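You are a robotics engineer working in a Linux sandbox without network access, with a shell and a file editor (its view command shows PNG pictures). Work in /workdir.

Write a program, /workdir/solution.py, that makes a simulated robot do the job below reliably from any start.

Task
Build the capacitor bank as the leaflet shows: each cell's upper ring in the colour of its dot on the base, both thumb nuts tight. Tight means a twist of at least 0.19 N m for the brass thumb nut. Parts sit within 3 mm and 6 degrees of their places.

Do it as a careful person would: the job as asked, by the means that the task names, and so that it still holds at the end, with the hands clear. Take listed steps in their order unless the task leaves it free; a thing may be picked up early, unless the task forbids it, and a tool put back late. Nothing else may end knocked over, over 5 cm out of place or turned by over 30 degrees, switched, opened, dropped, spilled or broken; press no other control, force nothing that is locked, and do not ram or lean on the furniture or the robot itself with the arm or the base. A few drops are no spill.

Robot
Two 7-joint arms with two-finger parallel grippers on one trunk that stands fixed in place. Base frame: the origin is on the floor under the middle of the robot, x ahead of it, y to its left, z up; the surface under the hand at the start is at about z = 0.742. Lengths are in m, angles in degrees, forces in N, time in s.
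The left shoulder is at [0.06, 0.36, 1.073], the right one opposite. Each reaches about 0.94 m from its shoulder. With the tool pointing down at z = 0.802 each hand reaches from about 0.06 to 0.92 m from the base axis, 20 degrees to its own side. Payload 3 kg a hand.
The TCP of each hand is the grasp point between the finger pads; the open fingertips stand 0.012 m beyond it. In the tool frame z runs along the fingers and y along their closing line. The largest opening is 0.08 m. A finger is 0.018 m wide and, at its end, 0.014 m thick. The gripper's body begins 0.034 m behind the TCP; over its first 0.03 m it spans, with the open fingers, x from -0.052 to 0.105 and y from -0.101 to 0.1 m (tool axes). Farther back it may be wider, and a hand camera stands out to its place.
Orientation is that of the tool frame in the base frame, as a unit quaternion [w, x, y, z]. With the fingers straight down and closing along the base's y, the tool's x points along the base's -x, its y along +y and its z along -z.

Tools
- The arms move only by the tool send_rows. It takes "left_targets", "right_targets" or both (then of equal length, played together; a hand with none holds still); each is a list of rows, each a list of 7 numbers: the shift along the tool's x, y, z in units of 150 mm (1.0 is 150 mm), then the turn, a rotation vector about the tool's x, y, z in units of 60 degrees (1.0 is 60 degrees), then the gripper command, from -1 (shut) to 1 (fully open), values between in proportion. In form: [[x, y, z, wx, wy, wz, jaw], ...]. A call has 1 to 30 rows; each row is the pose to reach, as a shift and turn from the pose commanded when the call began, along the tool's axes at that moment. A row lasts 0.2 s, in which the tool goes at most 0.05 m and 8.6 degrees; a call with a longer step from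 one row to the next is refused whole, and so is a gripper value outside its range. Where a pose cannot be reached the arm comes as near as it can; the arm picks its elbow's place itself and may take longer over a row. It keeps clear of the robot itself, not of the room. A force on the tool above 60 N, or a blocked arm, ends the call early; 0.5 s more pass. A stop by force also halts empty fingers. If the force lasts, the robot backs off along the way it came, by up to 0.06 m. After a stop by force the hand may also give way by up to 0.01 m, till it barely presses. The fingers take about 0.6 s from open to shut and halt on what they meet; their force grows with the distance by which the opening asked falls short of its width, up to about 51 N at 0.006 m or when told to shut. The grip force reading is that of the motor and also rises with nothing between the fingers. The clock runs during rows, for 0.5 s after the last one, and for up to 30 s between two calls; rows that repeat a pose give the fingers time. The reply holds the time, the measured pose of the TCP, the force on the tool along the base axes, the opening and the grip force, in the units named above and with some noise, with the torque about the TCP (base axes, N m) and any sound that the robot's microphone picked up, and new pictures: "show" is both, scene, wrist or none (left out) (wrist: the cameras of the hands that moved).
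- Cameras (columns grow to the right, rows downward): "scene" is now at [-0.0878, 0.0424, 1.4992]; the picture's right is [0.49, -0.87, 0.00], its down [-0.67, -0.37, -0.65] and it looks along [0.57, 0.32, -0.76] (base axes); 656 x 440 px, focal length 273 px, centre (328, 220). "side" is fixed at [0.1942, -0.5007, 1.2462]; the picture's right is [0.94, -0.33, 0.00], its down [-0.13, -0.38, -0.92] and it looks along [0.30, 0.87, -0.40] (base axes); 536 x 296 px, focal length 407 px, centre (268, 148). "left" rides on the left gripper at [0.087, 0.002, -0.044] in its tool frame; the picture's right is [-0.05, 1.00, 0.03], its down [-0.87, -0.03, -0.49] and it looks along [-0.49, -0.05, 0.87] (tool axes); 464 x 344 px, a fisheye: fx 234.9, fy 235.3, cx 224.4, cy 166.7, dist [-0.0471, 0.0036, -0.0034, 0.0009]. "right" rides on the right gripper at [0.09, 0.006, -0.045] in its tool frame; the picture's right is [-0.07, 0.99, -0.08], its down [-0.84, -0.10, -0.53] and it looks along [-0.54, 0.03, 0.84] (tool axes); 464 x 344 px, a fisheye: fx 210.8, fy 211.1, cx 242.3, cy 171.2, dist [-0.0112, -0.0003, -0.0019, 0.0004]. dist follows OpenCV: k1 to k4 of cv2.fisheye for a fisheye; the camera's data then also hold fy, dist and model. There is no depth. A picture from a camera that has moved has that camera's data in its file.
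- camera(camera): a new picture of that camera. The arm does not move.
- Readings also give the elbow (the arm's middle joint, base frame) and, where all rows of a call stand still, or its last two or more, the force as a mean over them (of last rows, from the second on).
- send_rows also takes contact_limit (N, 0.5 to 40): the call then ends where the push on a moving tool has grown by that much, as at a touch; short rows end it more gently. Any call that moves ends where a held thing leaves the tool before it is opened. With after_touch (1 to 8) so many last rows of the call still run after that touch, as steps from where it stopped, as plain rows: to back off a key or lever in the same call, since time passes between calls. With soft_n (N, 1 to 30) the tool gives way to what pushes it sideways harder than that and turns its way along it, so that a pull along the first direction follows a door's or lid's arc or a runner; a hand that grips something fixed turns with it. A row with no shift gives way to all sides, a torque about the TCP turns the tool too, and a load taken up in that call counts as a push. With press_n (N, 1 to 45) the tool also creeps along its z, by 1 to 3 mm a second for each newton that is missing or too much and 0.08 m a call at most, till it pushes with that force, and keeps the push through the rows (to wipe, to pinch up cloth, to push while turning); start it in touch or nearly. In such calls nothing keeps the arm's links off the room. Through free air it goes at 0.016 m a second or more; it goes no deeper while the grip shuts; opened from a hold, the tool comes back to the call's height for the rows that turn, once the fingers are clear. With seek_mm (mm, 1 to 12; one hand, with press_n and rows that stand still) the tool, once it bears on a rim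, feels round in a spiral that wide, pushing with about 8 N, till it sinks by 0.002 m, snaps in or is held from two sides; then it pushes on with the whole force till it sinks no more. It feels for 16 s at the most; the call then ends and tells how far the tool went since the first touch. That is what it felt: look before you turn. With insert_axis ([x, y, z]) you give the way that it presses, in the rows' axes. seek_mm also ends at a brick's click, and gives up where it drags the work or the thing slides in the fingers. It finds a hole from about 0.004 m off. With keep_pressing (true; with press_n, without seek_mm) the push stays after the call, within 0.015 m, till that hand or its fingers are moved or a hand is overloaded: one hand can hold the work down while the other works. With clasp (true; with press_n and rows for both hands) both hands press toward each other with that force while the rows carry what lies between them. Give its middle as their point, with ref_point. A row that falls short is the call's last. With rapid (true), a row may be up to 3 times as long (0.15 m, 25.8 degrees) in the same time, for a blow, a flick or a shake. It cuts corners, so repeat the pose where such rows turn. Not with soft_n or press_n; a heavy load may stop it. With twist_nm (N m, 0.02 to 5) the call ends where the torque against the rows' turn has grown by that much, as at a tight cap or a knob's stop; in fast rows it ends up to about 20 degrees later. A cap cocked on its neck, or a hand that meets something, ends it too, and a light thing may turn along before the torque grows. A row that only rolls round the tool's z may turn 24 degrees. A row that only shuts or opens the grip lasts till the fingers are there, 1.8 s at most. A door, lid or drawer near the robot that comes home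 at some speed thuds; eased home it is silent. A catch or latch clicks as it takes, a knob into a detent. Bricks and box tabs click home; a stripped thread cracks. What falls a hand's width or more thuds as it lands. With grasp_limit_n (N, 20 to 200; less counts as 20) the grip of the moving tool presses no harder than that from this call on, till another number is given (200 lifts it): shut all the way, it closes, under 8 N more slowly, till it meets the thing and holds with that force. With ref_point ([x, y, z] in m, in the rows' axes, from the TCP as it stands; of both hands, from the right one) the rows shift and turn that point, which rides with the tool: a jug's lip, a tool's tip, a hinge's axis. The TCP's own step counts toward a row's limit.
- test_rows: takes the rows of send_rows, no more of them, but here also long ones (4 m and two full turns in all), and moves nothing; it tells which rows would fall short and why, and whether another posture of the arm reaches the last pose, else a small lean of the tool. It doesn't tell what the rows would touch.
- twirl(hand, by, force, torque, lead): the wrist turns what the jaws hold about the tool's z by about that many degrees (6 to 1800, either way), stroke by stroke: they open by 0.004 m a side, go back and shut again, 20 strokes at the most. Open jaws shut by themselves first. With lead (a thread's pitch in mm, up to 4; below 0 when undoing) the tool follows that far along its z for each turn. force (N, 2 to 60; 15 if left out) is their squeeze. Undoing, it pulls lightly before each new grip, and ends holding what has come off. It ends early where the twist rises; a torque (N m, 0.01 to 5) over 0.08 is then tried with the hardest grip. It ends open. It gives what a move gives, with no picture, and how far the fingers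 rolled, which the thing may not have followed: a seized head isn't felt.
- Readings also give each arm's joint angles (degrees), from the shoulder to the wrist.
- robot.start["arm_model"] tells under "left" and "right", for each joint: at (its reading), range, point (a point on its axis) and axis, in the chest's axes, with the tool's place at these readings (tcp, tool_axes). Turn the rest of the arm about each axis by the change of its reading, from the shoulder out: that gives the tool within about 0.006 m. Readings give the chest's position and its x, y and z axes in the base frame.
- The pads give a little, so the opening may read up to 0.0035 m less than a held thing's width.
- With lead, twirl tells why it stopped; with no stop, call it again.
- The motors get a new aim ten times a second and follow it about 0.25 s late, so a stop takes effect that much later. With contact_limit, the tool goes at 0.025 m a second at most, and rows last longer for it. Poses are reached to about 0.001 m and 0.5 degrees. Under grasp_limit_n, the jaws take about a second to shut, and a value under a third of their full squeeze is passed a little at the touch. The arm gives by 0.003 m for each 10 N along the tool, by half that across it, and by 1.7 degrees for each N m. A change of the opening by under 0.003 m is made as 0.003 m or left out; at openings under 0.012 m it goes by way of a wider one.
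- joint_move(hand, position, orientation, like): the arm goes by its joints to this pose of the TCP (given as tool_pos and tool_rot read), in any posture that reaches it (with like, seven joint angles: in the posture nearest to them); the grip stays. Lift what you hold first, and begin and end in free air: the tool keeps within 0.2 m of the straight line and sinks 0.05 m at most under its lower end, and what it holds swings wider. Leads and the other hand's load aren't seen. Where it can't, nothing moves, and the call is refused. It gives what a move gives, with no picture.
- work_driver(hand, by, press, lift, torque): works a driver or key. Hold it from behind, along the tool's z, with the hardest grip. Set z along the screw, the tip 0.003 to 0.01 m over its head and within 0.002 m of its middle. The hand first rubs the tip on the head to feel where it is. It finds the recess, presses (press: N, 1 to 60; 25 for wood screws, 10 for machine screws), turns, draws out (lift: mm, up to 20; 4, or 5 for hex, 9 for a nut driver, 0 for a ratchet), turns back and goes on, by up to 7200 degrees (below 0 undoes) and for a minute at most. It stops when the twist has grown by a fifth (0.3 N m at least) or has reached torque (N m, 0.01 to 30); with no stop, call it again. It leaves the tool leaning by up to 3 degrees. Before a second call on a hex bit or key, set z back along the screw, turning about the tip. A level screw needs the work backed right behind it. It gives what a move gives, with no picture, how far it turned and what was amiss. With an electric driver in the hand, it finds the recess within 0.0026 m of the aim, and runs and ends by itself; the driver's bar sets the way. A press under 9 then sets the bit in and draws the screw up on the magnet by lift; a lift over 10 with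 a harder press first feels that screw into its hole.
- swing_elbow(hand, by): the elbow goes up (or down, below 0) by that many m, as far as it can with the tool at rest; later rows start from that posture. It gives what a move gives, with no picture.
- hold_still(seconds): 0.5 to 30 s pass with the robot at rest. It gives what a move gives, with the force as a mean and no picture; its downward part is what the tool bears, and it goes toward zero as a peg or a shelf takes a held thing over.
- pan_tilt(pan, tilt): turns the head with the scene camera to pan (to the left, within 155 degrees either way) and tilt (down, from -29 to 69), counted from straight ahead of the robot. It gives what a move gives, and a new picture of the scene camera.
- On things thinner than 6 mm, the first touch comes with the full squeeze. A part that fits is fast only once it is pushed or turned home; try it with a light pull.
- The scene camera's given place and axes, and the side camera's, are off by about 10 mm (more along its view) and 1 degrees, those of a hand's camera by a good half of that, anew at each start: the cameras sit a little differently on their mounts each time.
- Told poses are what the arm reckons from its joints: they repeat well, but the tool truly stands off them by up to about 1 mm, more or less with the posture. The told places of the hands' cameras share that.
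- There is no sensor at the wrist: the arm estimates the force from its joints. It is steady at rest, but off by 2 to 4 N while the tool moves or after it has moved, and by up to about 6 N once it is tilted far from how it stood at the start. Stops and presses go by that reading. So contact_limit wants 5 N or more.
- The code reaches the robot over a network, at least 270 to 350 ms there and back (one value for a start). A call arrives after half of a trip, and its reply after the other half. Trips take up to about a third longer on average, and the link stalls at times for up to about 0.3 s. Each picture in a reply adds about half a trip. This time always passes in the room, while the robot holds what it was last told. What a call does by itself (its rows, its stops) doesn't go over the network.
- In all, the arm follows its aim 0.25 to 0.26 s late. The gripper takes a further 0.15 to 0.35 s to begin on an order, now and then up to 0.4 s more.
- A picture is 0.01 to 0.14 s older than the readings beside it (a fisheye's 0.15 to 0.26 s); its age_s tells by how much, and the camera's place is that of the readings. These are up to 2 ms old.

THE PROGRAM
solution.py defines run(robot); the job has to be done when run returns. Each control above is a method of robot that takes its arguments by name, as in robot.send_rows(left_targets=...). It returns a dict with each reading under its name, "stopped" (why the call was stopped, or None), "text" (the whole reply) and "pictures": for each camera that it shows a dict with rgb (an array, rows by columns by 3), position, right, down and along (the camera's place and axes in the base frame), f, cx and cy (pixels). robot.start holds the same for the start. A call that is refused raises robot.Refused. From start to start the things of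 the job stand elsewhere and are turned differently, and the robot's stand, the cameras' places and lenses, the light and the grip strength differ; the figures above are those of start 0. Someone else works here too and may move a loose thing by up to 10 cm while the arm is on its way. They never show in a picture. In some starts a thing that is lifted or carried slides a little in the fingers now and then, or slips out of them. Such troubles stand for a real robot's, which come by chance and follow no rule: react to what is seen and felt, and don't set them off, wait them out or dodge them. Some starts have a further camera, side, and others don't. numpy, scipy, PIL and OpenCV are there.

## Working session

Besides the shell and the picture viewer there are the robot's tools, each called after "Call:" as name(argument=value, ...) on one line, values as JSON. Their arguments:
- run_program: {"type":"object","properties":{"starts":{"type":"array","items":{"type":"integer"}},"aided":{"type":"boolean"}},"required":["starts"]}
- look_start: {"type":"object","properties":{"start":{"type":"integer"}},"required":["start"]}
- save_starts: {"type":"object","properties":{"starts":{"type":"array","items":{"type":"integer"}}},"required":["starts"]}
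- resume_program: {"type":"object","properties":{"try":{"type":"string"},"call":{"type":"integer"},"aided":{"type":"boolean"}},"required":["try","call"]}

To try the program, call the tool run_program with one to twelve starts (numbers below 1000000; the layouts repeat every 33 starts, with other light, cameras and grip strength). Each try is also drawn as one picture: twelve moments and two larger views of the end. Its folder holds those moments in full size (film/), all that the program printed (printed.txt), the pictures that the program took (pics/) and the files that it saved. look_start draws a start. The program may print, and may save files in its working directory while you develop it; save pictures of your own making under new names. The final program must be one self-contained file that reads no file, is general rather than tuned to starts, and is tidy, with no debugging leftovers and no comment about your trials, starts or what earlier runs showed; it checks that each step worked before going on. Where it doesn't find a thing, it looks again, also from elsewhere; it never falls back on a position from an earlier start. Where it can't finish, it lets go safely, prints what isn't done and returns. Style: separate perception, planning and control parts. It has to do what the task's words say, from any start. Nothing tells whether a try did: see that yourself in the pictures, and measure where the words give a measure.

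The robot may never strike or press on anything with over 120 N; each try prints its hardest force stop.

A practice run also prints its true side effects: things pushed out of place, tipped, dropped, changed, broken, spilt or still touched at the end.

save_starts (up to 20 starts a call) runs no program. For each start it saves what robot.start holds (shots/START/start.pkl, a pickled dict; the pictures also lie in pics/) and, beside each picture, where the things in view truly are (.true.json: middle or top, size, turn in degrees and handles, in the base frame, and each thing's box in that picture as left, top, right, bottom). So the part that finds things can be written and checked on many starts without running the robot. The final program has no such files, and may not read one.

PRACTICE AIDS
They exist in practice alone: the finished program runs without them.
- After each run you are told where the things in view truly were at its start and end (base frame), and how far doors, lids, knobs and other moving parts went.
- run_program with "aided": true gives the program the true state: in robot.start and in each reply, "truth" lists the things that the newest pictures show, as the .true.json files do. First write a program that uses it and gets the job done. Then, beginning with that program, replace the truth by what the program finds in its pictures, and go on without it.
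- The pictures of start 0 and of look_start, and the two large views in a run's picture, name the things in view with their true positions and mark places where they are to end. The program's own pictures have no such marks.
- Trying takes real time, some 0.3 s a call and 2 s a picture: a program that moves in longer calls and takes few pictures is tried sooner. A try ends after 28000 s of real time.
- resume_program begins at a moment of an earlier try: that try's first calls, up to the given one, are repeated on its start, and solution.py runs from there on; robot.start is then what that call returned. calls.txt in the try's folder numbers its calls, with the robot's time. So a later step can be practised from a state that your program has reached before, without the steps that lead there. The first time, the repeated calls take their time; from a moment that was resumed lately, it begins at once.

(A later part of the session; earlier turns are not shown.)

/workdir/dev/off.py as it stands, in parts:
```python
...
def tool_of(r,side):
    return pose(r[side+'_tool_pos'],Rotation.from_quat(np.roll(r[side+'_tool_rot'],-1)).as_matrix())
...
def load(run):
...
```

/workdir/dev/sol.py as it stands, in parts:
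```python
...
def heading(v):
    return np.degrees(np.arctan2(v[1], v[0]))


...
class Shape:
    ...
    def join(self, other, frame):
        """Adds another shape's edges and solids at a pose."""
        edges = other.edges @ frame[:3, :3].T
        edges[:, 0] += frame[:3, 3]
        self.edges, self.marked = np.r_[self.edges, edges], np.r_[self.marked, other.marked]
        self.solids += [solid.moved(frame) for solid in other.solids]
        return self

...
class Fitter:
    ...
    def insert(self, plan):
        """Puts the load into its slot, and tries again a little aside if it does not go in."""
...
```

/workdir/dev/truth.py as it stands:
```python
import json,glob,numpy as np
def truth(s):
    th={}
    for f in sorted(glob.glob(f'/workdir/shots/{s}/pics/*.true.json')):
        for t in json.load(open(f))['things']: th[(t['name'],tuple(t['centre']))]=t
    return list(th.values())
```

```bash
cd /workdir && export OMP_NUM_THREADS=1 OPENBLAS_NUM_THREADS=1; cat > dev/firm.py <<'E'
"""firm.py run [from]: per firm stroke, twist readings, nut yaw relative to the frame, bank yaw"""
import sys,pickle,numpy as np
for run in sys.argv[1].split(','):
  L=pickle.load(open(f'/workdir/runs/{run}/log.pkl','rb')); a=int(sys.argv[2]) if len(sys.argv)>2 else 500; cur=[]; print(run)
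  def tr(r,side):
    T=r.get('truth') or []; p=np.array(r[side+'_tool_pos']); n=[t for t in T if 'nut' in t['name'] and np.linalg.norm(np.array(t['centre'])-p)<.03]; b=[t for t in T if t['name'] in('clamp bar',)]
    return (n[0]['yaw'] if n else np.nan),(b[0]['yaw'] if b else np.nan)
  for i,(n,k,r) in enumerate(L):
    if i<a or n!='send_rows' or 'refused' in r: continue
    side='left' if 'left_targets' in k else 'right'; rows=np.array(k[side+'_targets']); pure=abs(rows[:,:5]).max()<1e-6
    if pure and rows[-1,6]==-1 and abs(rows[:,5]).max()>1e-3 or cur:
        cur.append((i,r[side+'_moment'][2],*tr(r,side),np.hypot(*r[side+'_force'][:2]),r[side+'_grip_force']))
        if rows[-1,6]>-1:
            c=np.array(cur); w=lambda x:(x+180)%360-180
            print(' ',int(c[0,0]),side[0],' '.join('%.2f'%x for x in c[:,1]),'| nut %.0f bank %.0f'%(-w(c[-1,2]-c[0,2]-c[-1,3]+c[0,3]),-w(c[-1,3]-c[0,3])),'F%.0f g%.0f'%(c[:,4].max(),c[0,5])); cur=[]
E
python3 - <<'E'
import pickle
L=pickle.load(open('/workdir/runs/020_start67/log.pkl','rb')); print(L[716][2]['truth'][-1], len(L[716][2]['truth']))
E
python3 dev/firm.py 020_start67,020_start43,020_start44
```

```text
{'name': 'brass thumb nut', 'centre': [0.574, -0.105, 0.834], 'size': [0.025, 0.025, 0.012], 'yaw': -32.0, 'tilt': 0, 'foot_top_z': [0.828, 0.84]} 16
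020_start67
  665 r -0.06 -0.16 -0.02 -0.11 -0.16 -0.06 0.10 -0.28 -0.26 | nut nan bank -0 F2 g38
  674 r -0.12 -0.18 0.08 -0.01 -0.15 -0.01 0.04 -0.13 0.08 | nut nan bank -0 F3 g40
  683 r 0.02 -0.14 -0.08 -0.08 -0.09 -0.12 -0.12 0.04 -0.26 | nut nan bank -1 F5 g40
  692 r 0.17 0.00 0.03 -0.11 0.05 -0.02 -0.07 -0.04 0.03 | nut nan bank -0 F6 g39
  701 r 0.03 0.06 0.17 0.06 0.25 0.22 0.12 0.37 -0.15 | nut nan bank -0 F3 g39
  710 r -0.03 0.18 0.47 0.01 | nut nan bank -0 F5 g38
  714 r 0.06 0.44 0.07 -0.14 -0.14 -0.17 -0.15 -0.36 -0.25 | nut nan bank 87 F5 g40
  723 r -0.02 0.04 -0.29 -0.19 0.09 -0.09 -0.10 | nut nan bank 44 F4 g39
  730 r -0.02 0.06 | nut nan bank 3 F4 g30
  769 l 0.01 0.29 0.99 -0.09 | nut nan bank 3 F3 g38
  773 l 0.15 0.68 -0.01 | nut nan bank 1 F4 g38
  776 l 0.03 0.48 -0.09 | nut nan bank -0 F2 g39
  788 r -0.03 -0.08 -0.01 0.12 0.18 0.13 -0.03 0.17 0.08 | nut 120 bank -0 F4 g39
  797 r -0.10 0.09 0.04 0.14 -0.06 0.17 0.26 0.21 0.05 | nut 119 bank -0 F3 g39
  806 r 0.03 0.22 0.25 -0.01 0.05 0.32 0.33 0.15 0.03 | nut 108 bank 7 F5 g39
  815 r 0.03 0.33 0.53 0.02 | nut -1 bank 5 F7 g39
  819 r -0.21 0.66 -0.01 | nut -0 bank 3 F8 g39
  822 r -0.29 0.60 -0.06 | nut -0 bank -0 F10 g39
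  851 l 0.00 0.54 0.04 | nut nan bank 1 F2 g39
  854 l -0.25 0.32 -0.03 | nut nan bank -0 F2 g39
  857 l 0.16 0.30 0.74 -0.11 | nut nan bank 1 F2 g39
020_start43
  690 l -0.06 -0.25 -0.22 -0.01 -0.13 -0.19 -0.02 0.03 0.09 | nut nan bank -0 F2 g49
  699 l 0.05 -0.02 -0.02 -0.11 0.00 0.08 0.05 0.00 -0.14 | nut nan bank -0 F2 g49
  708 l 0.05 -0.21 -0.16 -0.19 -0.05 -0.07 0.08 0.01 0.01 | nut nan bank -0 F2 g49
  717 l -0.22 -0.17 -0.17 0.09 0.05 0.10 0.25 -0.07 | nut nan bank -0 F3 g49
  725 l 0.08 0.21 0.38 0.15 0.11 0.37 0.30 0.47 0.00 | nut nan bank -0 F2 g49
  734 l 0.20 0.70 0.03 | nut nan bank -0 F2 g49
  745 l -0.19 0.06 -0.01 0.01 0.01 0.08 0.15 0.16 -0.11 | nut 120 bank -0 F4 g49
  754 l -0.05 0.16 0.07 0.06 0.12 0.13 0.28 0.17 -0.06 | nut 119 bank -0 F2 g49
  763 l 0.06 0.20 0.37 0.30 0.64 0.26 | nut 59 bank -0 F2 g48
  769 l 0.01 0.27 0.61 -0.01 | nut 13 bank -0 F2 g48
  773 l -0.08 0.32 0.09 | nut -0 bank -0 F3 g48
  784 l 0.19 0.08 0.43 0.57 0.29 0.59 0.05 | nut nan bank 3 F4 g49
  791 l 0.19 0.55 0.44 0.61 0.15 | nut nan bank 1 F4 g49
  796 l -0.20 0.66 0.16 | nut nan bank -0 F2 g49
020_start44
  635 l 0.01 -0.05 -0.06 0.01 -0.08 -0.09 -0.04 -0.05 -0.09 | nut 120 bank -0 F7 g35
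  644 l -0.02 -0.02 0.00 0.07 -0.08 0.10 0.06 0.03 0.04 | nut 120 bank -0 F6 g34
  653 l 0.01 0.19 -0.10 0.23 0.27 0.28 0.06 0.24 0.08 | nut 35 bank -0 F5 g35
  662 l -0.05 0.09 0.35 0.05 | nut -0 bank -0 F4 g34
  666 l 0.23 0.08 0.28 0.04 0.23 0.17 0.21 0.03 -0.11 | nut 1 bank -0 F6 g35
  675 l 0.08 0.04 0.38 0.15 0.34 0.20 0.18 0.26 -0.02 | nut -0 bank -0 F6 g35
  684 l 0.06 0.18 0.07 0.20 0.29 0.12 0.11 0.25 -0.13 | nut 1 bank -0 F5 g35
  693 l 0.07 0.20 0.21 0.06 0.31 0.15 0.16 0.41 0.05 | nut -0 bank -0 F5 g34
  702 l -0.08 0.16 0.23 0.19 0.11 0.11 0.07 0.31 -0.05 | nut 1 bank -0 F6 g36
  719 l 0.10 0.11 -0.02 -0.02 -0.10 0.07 0.05 0.08 -0.05 | nut nan bank -0 F7 g35
  728 l 0.03 0.12 0.08 0.13 0.31 0.25 0.15 0.26 -0.04 | nut nan bank -0 F5 g35
  737 l 0.05 0.11 -0.13 -0.13 0.22 0.13 0.19 0.32 -0.09 | nut nan bank -0 F7 g35
  746 l 0.10 0.40 0.18 0.12 0.29 0.04 0.24 0.35 -0.03 | nut nan bank -0 F7 g35
  755 l 0.02 0.05 0.13 0.05 0.32 0.02 0.14 0.22 0.09 | nut nan bank -0 F5 g35
  764 l -0.09 0.17 0.21 0.06 0.31 -0.04 | nut nan bank -0 F3 g35
  778 l 0.08 0.18 0.06 0.20 0.36 0.00 0.21 0.24 -0.09 | nut -0 bank -0 F5 g35
  787 l 0.19 0.07 0.08 0.27 0.14 -0.23 0.17 0.30 -0.05 | nut -0 bank -0 F4 g35
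  796 l 0.17 0.15 0.08 0.08 0.34 0.15 0.28 0.39 -0.05 | nut -0 bank -0 F5 g35
  805 l -0.12 0.04 0.06 0.21 0.15 0.04 0.23 0.48 0.05 | nut -1 bank 1 F5 g35
  814 l 0.04 0.10 0.22 -0.03 0.21 0.02 0.31 0.18 -0.15 | nut -0 bank -0 F5 g35
  823 l -0.04 0.19 0.01 0.23 0.44 0.07 | nut -0 bank -0 F4 g35
```

```bash
cd /workdir && export OMP_NUM_THREADS=1 OPENBLAS_NUM_THREADS=1; cat > /tmp/a.py <<'E'
import sys; sys.path.insert(0,'/workdir/dev')
from off import *
def show(run,a,b,side):
    L=pickle.load(open(f'/workdir/runs/{run}/log.pkl','rb')); ask=None; print(run)
    for i in range(a,b):
        n,k,r=L[i]
        if n!='send_rows': continue
        t=tool_of(r,side); y=heading(t[:3,0]); ask=y if ask is None else ask-k[side+'_targets'][-1][5]*60
        bar=[x for x in r['truth'] if x['name']=='clamp bar'][0]
        print(i,'lag %.1f'%((y-ask+180)%360-180),r[side+'_tool_pos'],r[side+'_force'],r[side+'_moment'],r[side+'_grip_width'],bar['centre'],bar['yaw'],r['clock'])
show('020_start67',710,724,'right'); show('020_start44',675,684,'left'); show('020_start56',765,776,'left')
E
python3 /tmp/a.py
```

```text
020_start67
710 lag 0.0 [0.6731, 0.1461, 0.8443] [-2.1, -2.8, 0.2] [0.2, -0.15, -0.03] 0.0237 [0.635, 0.016, 0.824] 74.0 1653.2
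711 lag 0.7 [0.6734, 0.1464, 0.8443] [-0.5, -4.6, 0.0] [0.16, -0.16, 0.18] 0.0237 [0.635, 0.017, 0.824] 74.0 1654.3
712 lag 0.8 [0.6733, 0.1464, 0.8443] [0.4, -1.4, 0.3] [0.09, -0.12, 0.47] 0.0237 [0.635, 0.017, 0.824] 74.0 1655.3
713 lag 0.2 [0.6734, 0.1464, 0.8443] [0.0, -1.0, 0.2] [0.09, -0.08, 0.01] 0.0314 [0.635, 0.017, 0.824] 74.0 1657.1
714 lag -0.1 [0.6734, 0.1463, 0.8444] [-1.4, -1.6, 0.6] [0.04, -0.07, 0.06] 0.0233 [0.635, 0.017, 0.824] 74.0 1659.5
715 lag 1.0 [0.6734, 0.1463, 0.8444] [0.2, -1.0, -0.7] [0.18, -0.13, 0.44] 0.0233 [0.635, 0.017, 0.824] 74.0 1660.5
716 lag -0.0 [0.6731, 0.1463, 0.8444] [-0.4, -2.1, -1.0] [0.14, -0.21, 0.07] 0.0233 [0.623, 0.021, 0.823] 69.0 1661.6
717 lag -0.1 [0.6724, 0.1472, 0.8443] [-4.5, -1.9, 0.8] [0.3, -0.3, -0.14] 0.0233 [0.587, 0.042, 0.823] 51.0 1662.6
718 lag -0.4 [0.6724, 0.147, 0.8443] [-2.3, -0.5, 1.4] [0.06, -0.31, -0.14] 0.0237 [0.559, 0.072, 0.823] 34.0 1663.6
719 lag -0.2 [0.6728, 0.1469, 0.8443] [-3.2, 0.5, -0.4] [-0.11, -0.22, -0.17] 0.0237 [0.543, 0.103, 0.823] 18.0 1664.7
720 lag 0.1 [0.6737, 0.1465, 0.8445] [3.1, -0.4, -0.6] [0.18, -0.06, -0.15] 0.0233 [0.537, 0.124, 0.823] 9.0 1665.8
721 lag -0.8 [0.6727, 0.1478, 0.8445] [-1.9, 1.0, -1.3] [0.13, -0.13, -0.36] 0.0233 [0.536, 0.177, 0.822] -13.0 1666.8
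722 lag -0.0 [0.6726, 0.1465, 0.8443] [-0.6, -1.5, -0.2] [0.29, -0.13, -0.25] 0.0314 [0.536, 0.177, 0.822] -13.0 1668.7
723 lag 0.1 [0.6724, 0.146, 0.8452] [-3.6, -2.0, 3.4] [0.16, 0.16, -0.02] 0.0222 [0.546, 0.115, 0.824] 10.0 1671.8
020_start44
675 lag 0.0 [0.5165, 0.3871, 0.8664] [-2.2, 1.0, 1.8] [-0.04, -0.24, 0.08] 0.0273 [0.551, 0.237, 0.845] 103.0 1560.0
676 lag 0.1 [0.5164, 0.3871, 0.8664] [-2.4, -0.2, -0.4] [-0.4, -0.11, 0.04] 0.0273 [0.551, 0.237, 0.845] 103.0 1561.0
677 lag 0.3 [0.5165, 0.3869, 0.8664] [-2.2, 1.1, 1.2] [-0.33, -0.21, 0.38] 0.0267 [0.551, 0.237, 0.845] 103.0 1562.0
678 lag -0.1 [0.5163, 0.3868, 0.8664] [-2.8, 0.2, 2.5] [-0.29, -0.14, 0.15] 0.0273 [0.551, 0.237, 0.845] 103.0 1563.0
679 lag 0.2 [0.5161, 0.387, 0.8664] [-4.3, 0.3, 1.7] [-0.3, -0.29, 0.34] 0.0273 [0.551, 0.237, 0.845] 103.0 1564.0
680 lag 0.4 [0.5161, 0.3872, 0.8663] [-3.4, 1.3, 2.2] [-0.42, -0.25, 0.2] 0.0267 [0.551, 0.237, 0.845] 103.0 1565.2
681 lag -0.2 [0.5161, 0.3871, 0.8663] [-5.9, 1.4, 1.2] [-0.09, -0.4, 0.18] 0.0273 [0.551, 0.237, 0.845] 103.0 1566.2
682 lag 0.3 [0.5164, 0.3874, 0.8663] [-4.8, 2.6, 0.8] [-0.22, -0.31, 0.26] 0.0273 [0.551, 0.237, 0.845] 103.0 1567.3
683 lag 0.2 [0.5165, 0.3873, 0.8664] [-3.3, 0.0, 0.7] [-0.2, -0.28, -0.02] 0.0353 [0.551, 0.237, 0.845] 103.0 1569.1
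020_start56
766 lag 0.0 [0.686, 0.2188, 0.8697] [1.5, -0.8, 0.3] [0.0, 0.16, 0.06] 0.0347 [0.648, 0.071, 0.847] -104.0 1804.4
767 lag 0.4 [0.6861, 0.2188, 0.8701] [0.9, -1.1, -0.9] [0.42, -0.03, 0.5] 0.0264 [0.648, 0.071, 0.847] -104.0 1807.0
768 lag 2.6 [0.6861, 0.2187, 0.8701] [-0.1, -2.7, 0.9] [0.15, 0.05, 1.64] 0.0267 [0.648, 0.071, 0.847] -104.0 1808.3
769 lag 0.0 [0.6861, 0.2187, 0.8702] [1.0, -1.2, -0.2] [0.07, 0.08, 0.15] 0.0347 [0.648, 0.071, 0.847] -104.0 1810.1
770 lag 0.2 [0.6862, 0.2184, 0.8703] [3.1, -1.8, -0.4] [0.64, 0.19, 0.44] 0.0264 [0.648, 0.071, 0.847] -104.0 1812.3
771 lag 2.9 [0.6861, 0.2183, 0.8703] [1.5, -3.0, 0.1] [-0.01, 0.18, 1.6] 0.0267 [0.648, 0.071, 0.847] -104.0 1813.4
772 lag 0.0 [0.686, 0.2192, 0.8701] [1.1, -2.1, 0.4] [0.15, 0.09, 0.15] 0.0347 [0.648, 0.071, 0.847] -104.0 1815.1
773 lag 0.3 [0.6859, 0.219, 0.8697] [0.7, 1.0, -0.1] [-0.79, 0.44, 0.1] 0.0264 [0.648, 0.071, 0.847] -104.0 1817.7
774 lag 2.5 [0.6859, 0.2189, 0.8697] [0.1, -2.4, 0.2] [-0.04, 0.06, 1.67] 0.027 [0.648, 0.071, 0.847] -104.0 1818.8
775 lag 0.0 [0.6858, 0.2188, 0.8697] [2.1, -0.6, -2.3] [0.14, 0.28, 0.11] 0.0347 [0.648, 0.071, 0.847] -104.0 1820.7
```

```bash
cd /workdir
g(){ echo "== $1"; grep -B${2:-3} "trouble: the bank is not" runs/020_start$1/out.txt | cut -c1-120; }; g 33 5; g 38 4; g 39 4; g 42; g 45;  export OMP_NUM_THREADS=1; python3 dev/calls.py 020_start39 158 166 | cut -c1-200
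```

```text
== 33
   [148] sink [1.  0.  3.6] True miss [1.  3.8 0.4]
   [149] KEY the left tool went since the first touch: [-0.0037, 0.006, -0.0037]
      [151] ~kept link d [-0.   0.1  0.2] r [0.3 0.  0.1] sup 0.86 0.00
      [151] ~held link d [-0.2  0.  -0.2] r [ 0.  -0.3 -0.1] sup 0.86 0.00
      [151] ~base base d [-0.8 -6.4 -0.2] r [-0.  -0.   0.5] sup 0.37 0.00
trouble: the bank is not where it was
== 38
   [109] KEY the left tool went since the first touch: [-0.0044, 0.0038, -0.0035]
      [111] ~kept link d [-0.  -0.1  0. ] r [-0.2 -0.  -0. ] sup 0.69 0.00
      [111] ~held link d [-0.9 -0.1 -0.1] r [-0.   0.5  0.1] sup 0.85 0.00
      [111] ~base base d [-2.1 -1.6 -1. ] r [ 0.  -0.  -0.4] sup 0.45 0.00
trouble: the bank is not where it was
== 39
   [161] KEY the left tool went since the first touch: [-0.0034, -0.0001, -0.004]
      [163] ~kept link d [ 0.  -0.   0.1] r [ 0.1  0.  -0. ] sup 0.92 0.00
      [163] ~held link d [-0.  -0.  -0.1] r [-0.   0.1  0. ] sup 0.92 0.00
      [163] ~base base d [ 0.9 -9.   0.2] r [ 0.  -0.  -0.5] sup 0.46 0.00
trouble: the bank is not where it was
--
      [334] ~held cell d [-0.   0.4 -0. ] r [ 0. -0.  0.] sup 0.89 0.00
      [336] ~kept cell d [0. 0. 0.] r [ 0.  0. -0.] sup 0.74 0.00
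      [336] ~held cell d [0.  0.1 0. ] r [0. 0. 0.] sup 0.74 0.00
      [336] ~base base d [10.1  6.9  0. ] r [-0.  -0.   2.8] sup 0.18 0.00
trouble: the bank is not where it was
== 42
      [539] ~kept bar d [ 0.1 -0.   0. ] r [-0.2 -0.  -0. ] sup 0.49 0.00
      [539] ~held bar d [-4.  -0.1 -1.6] r [ 0.2 15.2  0. ] sup 0.75 0.00
      [539] ~base base d [-1.3 -3.2 -0.4] r [0.  0.  1.4] sup 0.20 0.00
trouble: the bank is not where it was
== 45
      [192] ~kept cell d [ 0.1 -0.   0. ] r [-0.1 -0.1  0. ] sup 0.85 0.00
      [192] ~held cell d [-0.  -0.   0.1] r [ 0.  -0.1 -0.1] sup 0.85 0.00
      [192] ~base base d [0. 0. 0.] r [0. 0. 0.] sup 0.00 0.00
trouble: the bank is not where it was
158 send_ l [3, 10] t300 p[669.6 323.4 780.] yaw-70 z[3.3 -9.4] F[-1.1 0. -0.2] w18.6 
159 send_ l [7, 6] t302 p[670.1 323.5 777.4] yaw-71 z[3.4 -9.6] F[1.5 -0.4 1.7] w18.6 stopped in row 6 (left hand): the force on the too
161 send_ l [3, 8, 4, 3] t310 p[666.7 323.1 773.3] yaw-71 z[3.1 -9.7] F[0.5 -1.8 2.1] w18.6 stopped in row 3 (left hand): it sank and bears ag
162 send_ l [3, 6] t312 p[666.8 323.3 773.3] yaw-71 z[3.1 -9.7] F[0.4 -1.7 1.6] w18.6 
164 send_ l [11] t317 p[666.9 324. 900.9] yaw-71 z[3.2 -9.6] F[0. -0.1 0.6] w18.6 
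165 joint l [] t321 p[463.2 373.9 1318.8] yaw57 z[1.5 1.5] F[-1.8 -0.8 0.3] w0.0 stopped (left hand): the held thing left the tool;
166 joint l [] t323 p[615.7 480. 900.5] yaw109 z[-3.3 9.8] F[1.2 -1. 0.1] w0.0 
```

```bash
cd /workdir && wc -l src/*.py && cat src/j_job.py
```

```text
    96 src/a_head.py
   289 src/b_shapes.py
   143 src/c_view.py
    99 src/d_fit.py
   105 src/d_gcal.py
   436 src/e_find.py
    59 src/f_aleaflet.py
   114 src/f_kin.py
   388 src/g_plan.py
    99 src/h_arm.py
   153 src/i_move.py
   355 src/j_job.py
  2336 total
# ======================================================================================
# The job: handling parts
# ======================================================================================

PUSH = {"link": 6, "frame": 10, "bar": 10, "cell": 10, "red post": 7, "black post": 7, "nut": 6}
ASIDE = np.array([(0, 0), (0, 0), (1.3, 0), (-1.3, 0), (0, 1.2), (0, -1.2), (2.6, 0), (-2.6, 0)]) * MM


class Fitter:
    """Takes parts, builds them in and sets them down, and checks each of these moves."""

    def __init__(self, mover):
        self.mover, self.planner, self.scene = mover, mover.planner, mover.scene

    def close_in(self, plan, views):
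        """Finds the part that is to be taken, and moves the planned grip along with it."""
        part, seen = plan.part, self.scene.see_resting(plan.part, views)
        if seen is None:
            raise Trouble(f"the {part.kind} is not where it was")
        tool, part.frame = seen @ inverse(part.frame) @ plan.take, seen
        if not is_near(tool, plan.take, 8 * MM):
            raise Trouble(f"the {part.kind} has moved a little")
        plan.take = tool

    def take(self, plan):
        arm, part, near = plan.arm, plan.part, 0.03 * way_out(plan.take)
        self.mover.go_over(arm, shifted(plan.take, near))
        gap = finger_gaps(self.scene.solids(part), plan.take[None], plan.grip.width)[0]
        arm.set_fingers(plan.grip.width + max(gap, GAPS[-1]))
        from_afar = arm.look()
        self.close_in(plan, [from_afar])
        self.mover.descend(arm, shifted(plan.take, near))
        self.close_in(plan, [from_afar, arm.look()])
        arm.feel(shifted(plan.take, 0.9 * near), plan.take, stride=5 * MM, limit=8)
        if not arm.is_at(plan.take, 3 * MM):
            raise Trouble(f"the fingers did not get round the {part.kind}")
        arm.set_fingers(0)
        trace("note", "grip", arm.opening * 1e3, plan.grip.width * 1e3, gap * 1e3)
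        if not -5 * MM < arm.opening - plan.grip.width < 10 * MM:
            arm.set_fingers(plan.grip.width + max(gap, GAPS[-1]))
            raise Trouble(f"the fingers did not close on the {part.kind}")
        square = shifted(inverse(plan.grip.tool), (inverse(arm.tool) @ plan.take)[:3, 3] * [1, 0, 1])
        axes = square[:3, 2], (inverse(plan.take) @ part.frame)[:3, 2]
        arm.load, arm.slack = part, angle_between(*axes)
        arm.held = pose(rotation=turn(unit(np.cross(*axes)), 0.7 * arm.slack)) @ square
        self.mover.ascend(arm)
        self.check_load(arm)

    def check_load(self, arm):
        """Looks how the part lies in the fingers. Returns that view."""
        view = arm.look()
        held = None if arm.dropped() else self.scene.see_held(arm.load, arm.held, arm.slack, view)
        if held is None:
            raise Trouble(f"the {arm.load.kind} has slipped")
        arm.held, arm.load.frame = held, arm.tool @ held
        return view

    def sight(self, plan, overhead=True):
        """Looks at the load and the bank. Returns by how much the arm misjudges its pose."""
        view, hidden = self.check_load(plan.arm), overhead and plan.slot.kind == "bar"
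        if not (hidden or self.scene.see_bank([view]) or plan.tries):  # after a trouble, the other hand has seen it
            raise Trouble("the bank is not where it was")
        return view.drift

    def aim(self, plan, drift):
        """The tool pose that puts the load into its slot."""
        tool = inverse(drift) @ plan.slot.aim(self.scene) @ plan.spin @ inverse(plan.arm.held)
        if not (plan.holds_as_planned() or self.planner.allows(plan, tool)):
            raise Trouble(f"the {plan.part.kind} has slid too far in the fingers")
        return tool

    def bring_over_slot(self, plan):
        """Brings the load to just over its slot."""
        arm, slot, scene = plan.arm, plan.slot, self.scene
        plan.spin = inverse(slot.pose(scene)) @ plan.leave @ inverse(plan.grip.tool)
        self.mover.go_over(arm, shifted(plan.leave, -0.1 * scene.base[:3, 1] * (slot.kind == "bar")))  # a bar would hide the bank
        drift = self.sight(plan, overhead=False)
        if slot.kind == "bar":
            self.mover.go_over(arm, plan.leave)
        self.mover.descend(arm, shifted(self.aim(plan, drift), (slot.ledges[0] * scene.unit + (14 if slot.kind == "cell" else 6) * MM) * Z))

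    def sink(self, plan, tool, goal):
        """Lowers the load toward a height over its slot, till it touches. Returns the height at which it is seen."""
        arm, slot, height = plan.arm, plan.slot, (plan.arm.asked - tool)[2, 3]
        heights = min(goal + 0.02, height), min(goal, height)
        arm.feel(*[shifted(arm.asked, (to - height) * Z) for to in heights], stride=[5 * MM, 1.5 * MM], limit=PUSH[slot.kind])
        across, above, askew = slot.miss(self.scene, self.sight(plan) @ arm.load.frame)
        trace("note", "sink", (arm.tool - tool)[:3, 3] * 1e3, bool(arm.stopped), "miss", np.array([across * 1e3, above * 1e3, askew]))
        return above if across < 6 * MM else np.inf

    def lower(self, plan, tool):
        """Lowers the load into its slot, feeling for the way in where it catches. Tells whether it got home."""
        arm, ledges = plan.arm, np.array(plan.slot.ledges) * self.scene.unit
        arm.feel(shifted(tool, (arm.asked - tool)[2, 3] * Z), shifted(tool, (ledges[0] + 2.5 * MM) * Z))
        if plan.slot.kind in BEAMS:  # caught at one end, a beam would swivel in the fingers rather than stop the arm
            return self.sink(plan, tool, ledges[0] - 9 * MM) < ledges[0] - 3 * MM and -2.5 * MM < self.sink(plan, tool, -4 * MM) < 5 * MM
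        above = self.sink(plan, tool, -MM)
        for _ in ledges:
            if 0.58 * ledges[-1] < above < ledges[0] + 3 * MM:
                arm.seek()
                above = self.sink(plan, tool, -MM)
        return above < 0.58 * ledges[-1]

    def insert(self, plan):
        """Puts the load into its slot, and tries again a little aside if it does not go in."""
        arm, slot = plan.arm, plan.slot
        line_of_sight = turn(Z, heading(plan.leave[:3, :3] @ arm.eye.mount[:3, 3]))[:, :2]
        for aside in ASIDE if slot.kind in BEAMS else ASIDE[:4]:
            tool = shifted(self.aim(plan, self.sight(plan)), line_of_sight @ aside)
            if self.lower(plan, tool):
                return
            arm.feel(shifted(arm.asked, max((tool - arm.asked)[2, 3] + slot.ledges[0] * self.scene.unit + 6 * MM, 4 * MM) * Z), limit=20)
        raise Trouble(f"the {slot.name} does not go in")

    def let_go(self, plan):
        arm = plan.arm
        gap = finger_gaps(self.scene.solids(plan.part), arm.tool[None], plan.grip.width)[0]
        arm.set_fingers(max(plan.grip.width, arm.opening) + np.clip(gap, GAPS[-1], GAPS[1]))
        plan.part.frame, arm.load = arm.tool @ arm.held, None

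    def build_in(self, plan):
        self.bring_over_slot(plan)
        self.insert(plan)
        self.let_go(plan)
        self.mover.ascend(plan.arm)

    def set_down(self, plan):
        arm, part = plan.arm, plan.part
        self.mover.go_over(arm, plan.leave)
        tool = plan.leave @ inverse(plan.grip.tool) @ inverse(arm.held)
        self.mover.descend(arm, shifted(tool, 0.025 * Z))
        arm.feel(shifted(tool, 5 * MM * Z), shifted(tool, -3 * MM * Z), stride=[5 * MM, 1.5 * MM], limit=6)
        if arm.dropped() or (arm.tool - tool)[2, 3] > 8 * MM:
            raise Trouble(f"the {part.kind} did not get down to its spot")
        self.let_go(plan)
        part.frame = settled(part.kind, self.scene.shapes[part.kind], part.frame, self.scene.bench)
        self.mover.ascend(arm)


# ======================================================================================
# The job: tightening the nuts
# ======================================================================================

TIGHT = 0.19
TWIST_DOUBT = 0.12  # N m by which the arm's reading may be off


class Tightener:
    """Turns the thumb nuts stroke by stroke, as fingers do."""

    def __init__(self, mover):
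        self.mover, self.scene = mover, mover.scene

    def reach(self, slot, stroke):
        """Brings the open fingers round the nut on its rod."""
        scene, arm = self.scene, stroke.arm
        self.mover.go_over(arm, scene.base @ stroke.middle)
        arm.set_fingers(stroke.width + GAPS[2])
        for height in (0.025, 0):
            view = arm.look()
            scene.see_bank([view])
            if scene.see_nut(slot.part, slot.seat(scene), view) is None:
                raise Trouble(f"the {slot.name} is not where it was")
            self.mover.descend(arm, shifted(scene.base @ stroke.middle, height * Z))

    def grip_anew(self, stroke, opening):
        """Opens, rolls back to the start of the stroke and shuts."""
        arm = stroke.arm
        back = heading((inverse(self.scene.base @ stroke.middle) @ arm.asked)[:3, 0]) + stroke.sweep / 2
        angles = np.r_[np.linspace(0, -back, 2 + int(abs(back) / 21)), -back]
        if not arm.roll([*angles, -back], [stroke.width + GAPS[2]] * len(angles) + [opening]) or abs(arm.opening - stroke.width) > 4 * MM:
            raise Trouble("the fingers did not close on the nut")

    def run_down(self, slot, stroke):
        """Spins the nut with a light grip to just short of the bar."""
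        nut = slot.part
        while (nut.frame - slot.seat(self.scene))[2, 3] > 0.8 * MM:
            self.grip_anew(stroke, stroke.width - 4 * MM)
            if not stroke.arm.roll(np.linspace(0, stroke.sweep, 7)[1:]):
                raise Trouble(f"the hand was stopped at the {slot.name}: {stroke.arm.stopped}")
            nut.frame = shifted(nut.frame, -stroke.sweep / 360 * THREAD_PITCH * MM * Z)

    def firm_stroke(self, stroke):
        """Turns bit by bit with the whole grip till the nut resists. Returns the twist that it bore."""
        arm = stroke.arm
        self.grip_anew(stroke, 0)
        idle = arm.twist
        for share in (1, 1, 2, 2, 2, 2, 2):
            if not arm.roll([share * stroke.sweep / 12]) or arm.twist - idle > TIGHT + 1.6 * TWIST_DOUBT:
                break
        loaded = arm.twist
        arm.set_fingers(stroke.width + GAPS[2])
        trace("note", "firm", f"{loaded - idle:.2f} {loaded - arm.twist:.2f}", heading((inverse(self.scene.base @ stroke.middle) @ arm.tool)[:3, 0]) + stroke.sweep / 2)
        return loaded - (idle + arm.twist) / 2

    def nip_up(self, slot, stroke):
        """Turns firmly till the nut has borne more than the twist asked for several times."""
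        borne = 0
        for _ in range(2400 // stroke.sweep):
            borne += self.firm_stroke(stroke) > TIGHT + TWIST_DOUBT
            if borne == 3:
                return
        raise Trouble(f"the {slot.name} does not get tight")

    def turn(self, slot, stroke, fully):
        try:
            self.reach(slot, stroke)
            self.run_down(slot, stroke)
            if fully:
                self.nip_up(slot, stroke)
        finally:
            stroke.arm.set_fingers(stroke.width + GAPS[2])
            self.mover.ascend(stroke.arm)


# ======================================================================================
# The job: the leaflet's steps
# ======================================================================================

class Job:
    def __init__(self, robot):
        head = robot.start["pictures"]["scene"]
        looked_at = head["position"] + head["along"] * (ROUGH_BASE_TOP - head["position"][2]) / head["along"][2]
        self.arms, self.steps = [Arm(robot, "left"), Arm(robot, "right")], leaflet_steps()
        self.scene = Scene(pose(looked_at, turn(Z, -90)), 1.0)
        self.planner = Planner(self.scene, self.arms)
        self.mover = Mover(self.planner)
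        self.lookout, self.fitter, self.tightener = Lookout(self.mover), Fitter(self.mover), Tightener(self.mover)
        self.plan = None  # the transfer that was last begun
        self.tight = set()

    def do(self):
        self.lookout.survey()
        for step in self.steps:
            self.complete(step)
        one, other = self.steps[-1]
        self.tighten(other, fully=False)  # one tight nut alone would lever the bar up
        for slot in (one, other, one):
            if self.tighten(slot, fully=True):
                self.tight.add(slot)

    def complete(self, step):
        """Fills the slots of a step, whatever troubles come up on the way, as long as there is a plan."""
        self.planner.failures, at_a_loss = [], 0
        for _ in range(12 + 3 * len(step)):
            slots = [slot for slot in step if slot.part is None]
            if not slots:
                return
            self.lookout.search(slots)
            trace("state", self)
            try:
                self.advance(slots)
            except Trouble as trouble:
                at_a_loss = 0 if self.plan else at_a_loss + 1
                if at_a_loss == 3:
                    raise
                print(f"trouble: {trouble}")
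                self.recover(slots)
        raise Trouble("there were too many troubles")

    def next_transfer(self, slots):
        """Before the first cell goes in, parts are taken out from where the cells would wall them in."""
        if len(slots) == COUNTS["cell"]:
            for part in self.scene.parts:
                plan = not part.built_in and part.kind != "cell" and self.planner.clearing(part)
                if plan:
                    return plan
        return self.planner.choose(slots)

    def advance(self, slots):
        """Brings one part into one of the slots, or nearer to it."""
        if self.plan and self.plan.arm.load:
            self.plan = self.planner.onward(self.plan, slots if self.plan.tries < 2 else [])
        else:
            self.plan = None
            self.plan = self.next_transfer(slots)
            print(f"{self.plan.arm.side} hand: {self.plan.part.kind} to {self.plan.slot.name if self.plan.slot else 'a free spot'}")
            trace("plan", self.plan)
            self.fitter.take(self.plan)
            if not self.plan.holds_as_planned():
                self.plan = self.planner.onward(self.plan, slots if self.plan.slot else [])
        trace("plan", self.plan)
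        if self.plan.slot:
            self.fitter.build_in(self.plan)
            self.lookout.inspect(self.plan.slot, self.plan.part)
        else:
            self.fitter.set_down(self.plan)

    def recover(self, slots):
        """Gets the hand clear, looks anew at where the trouble was, and accepts parts that have come to sit right."""
        plan, scene = self.plan, self.scene
        scene.hints = [Part(slot.kind, slot.pose(scene)) for slot in slots]
        try:
            if plan:
                self.planner.failures.append(plan.leave if plan.arm.load else plan.take)
                plan.tries, point = plan.tries + 1, plan.arm.tool[:3, 3]
                self.mover.ascend(plan.arm)
                if plan.arm.load and plan.arm.dropped():
                    scene.parts.remove(plan.part)
                    plan.arm.load = None
                elif plan.arm.load:
                    self.mover.park(plan.arm)
                    plan.part.frame = plan.arm.tool @ plan.arm.held
                self.lookout.review(point)
            else:
                for part in scene.loose(slots[0].kind):
                    self.lookout.review(part.frame[:3, 3])
            for slot in slots:
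                for part in scene.loose(slot.kind):
                    if slot.part is None and slot.fits(scene, part, 2):
                        self.lookout.inspect(slot, part)
        except Trouble as trouble:
            print(f"trouble: {trouble}")

    def tighten(self, slot, fully):
        """Turns a nut down, and tight if fully. Tells whether that worked."""
        self.planner.failures = []
        for _ in range(4):
            stroke = self.planner.stroke(slot)
            trace("state", self)
            print(f"{stroke.arm.side} hand: turning the {slot.name}")
            try:
                self.tightener.turn(slot, stroke, fully)
                return True
            except Trouble as trouble:
                print(f"trouble: {trouble}")
                self.planner.failures.append(self.scene.base @ stroke.middle)
                self.lookout.review(self.scene.base[:3, 3])
        return False

    def wind_down(self):
        """Sets down what is still held, takes both hands clear, and tells what is not done."""
        for _ in range(4):
            try:
                if self.plan and self.plan.arm.load and not self.plan.arm.dropped():
                    self.planner.failures.append(self.plan.leave)
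                    self.mover.ascend(self.plan.arm)
                    self.advance([])
                for arm in self.arms:
                    self.mover.park(arm)
            except Trouble as trouble:
                print(f"trouble: {trouble}")
        undone = [slot.name for step in self.steps for slot in step if slot.part is None]
        undone += [f"tightening the {slot.name}" for slot in self.steps[-1] if slot not in self.tight]
        print(f"not done: {', '.join(undone)}" if undone else "the bank is built")


def run(robot):
    job = Job(robot)
    try:
        job.do()
    except Trouble as trouble:
        print(f"giving up: {trouble}")
    finally:
        job.wind_down()
```

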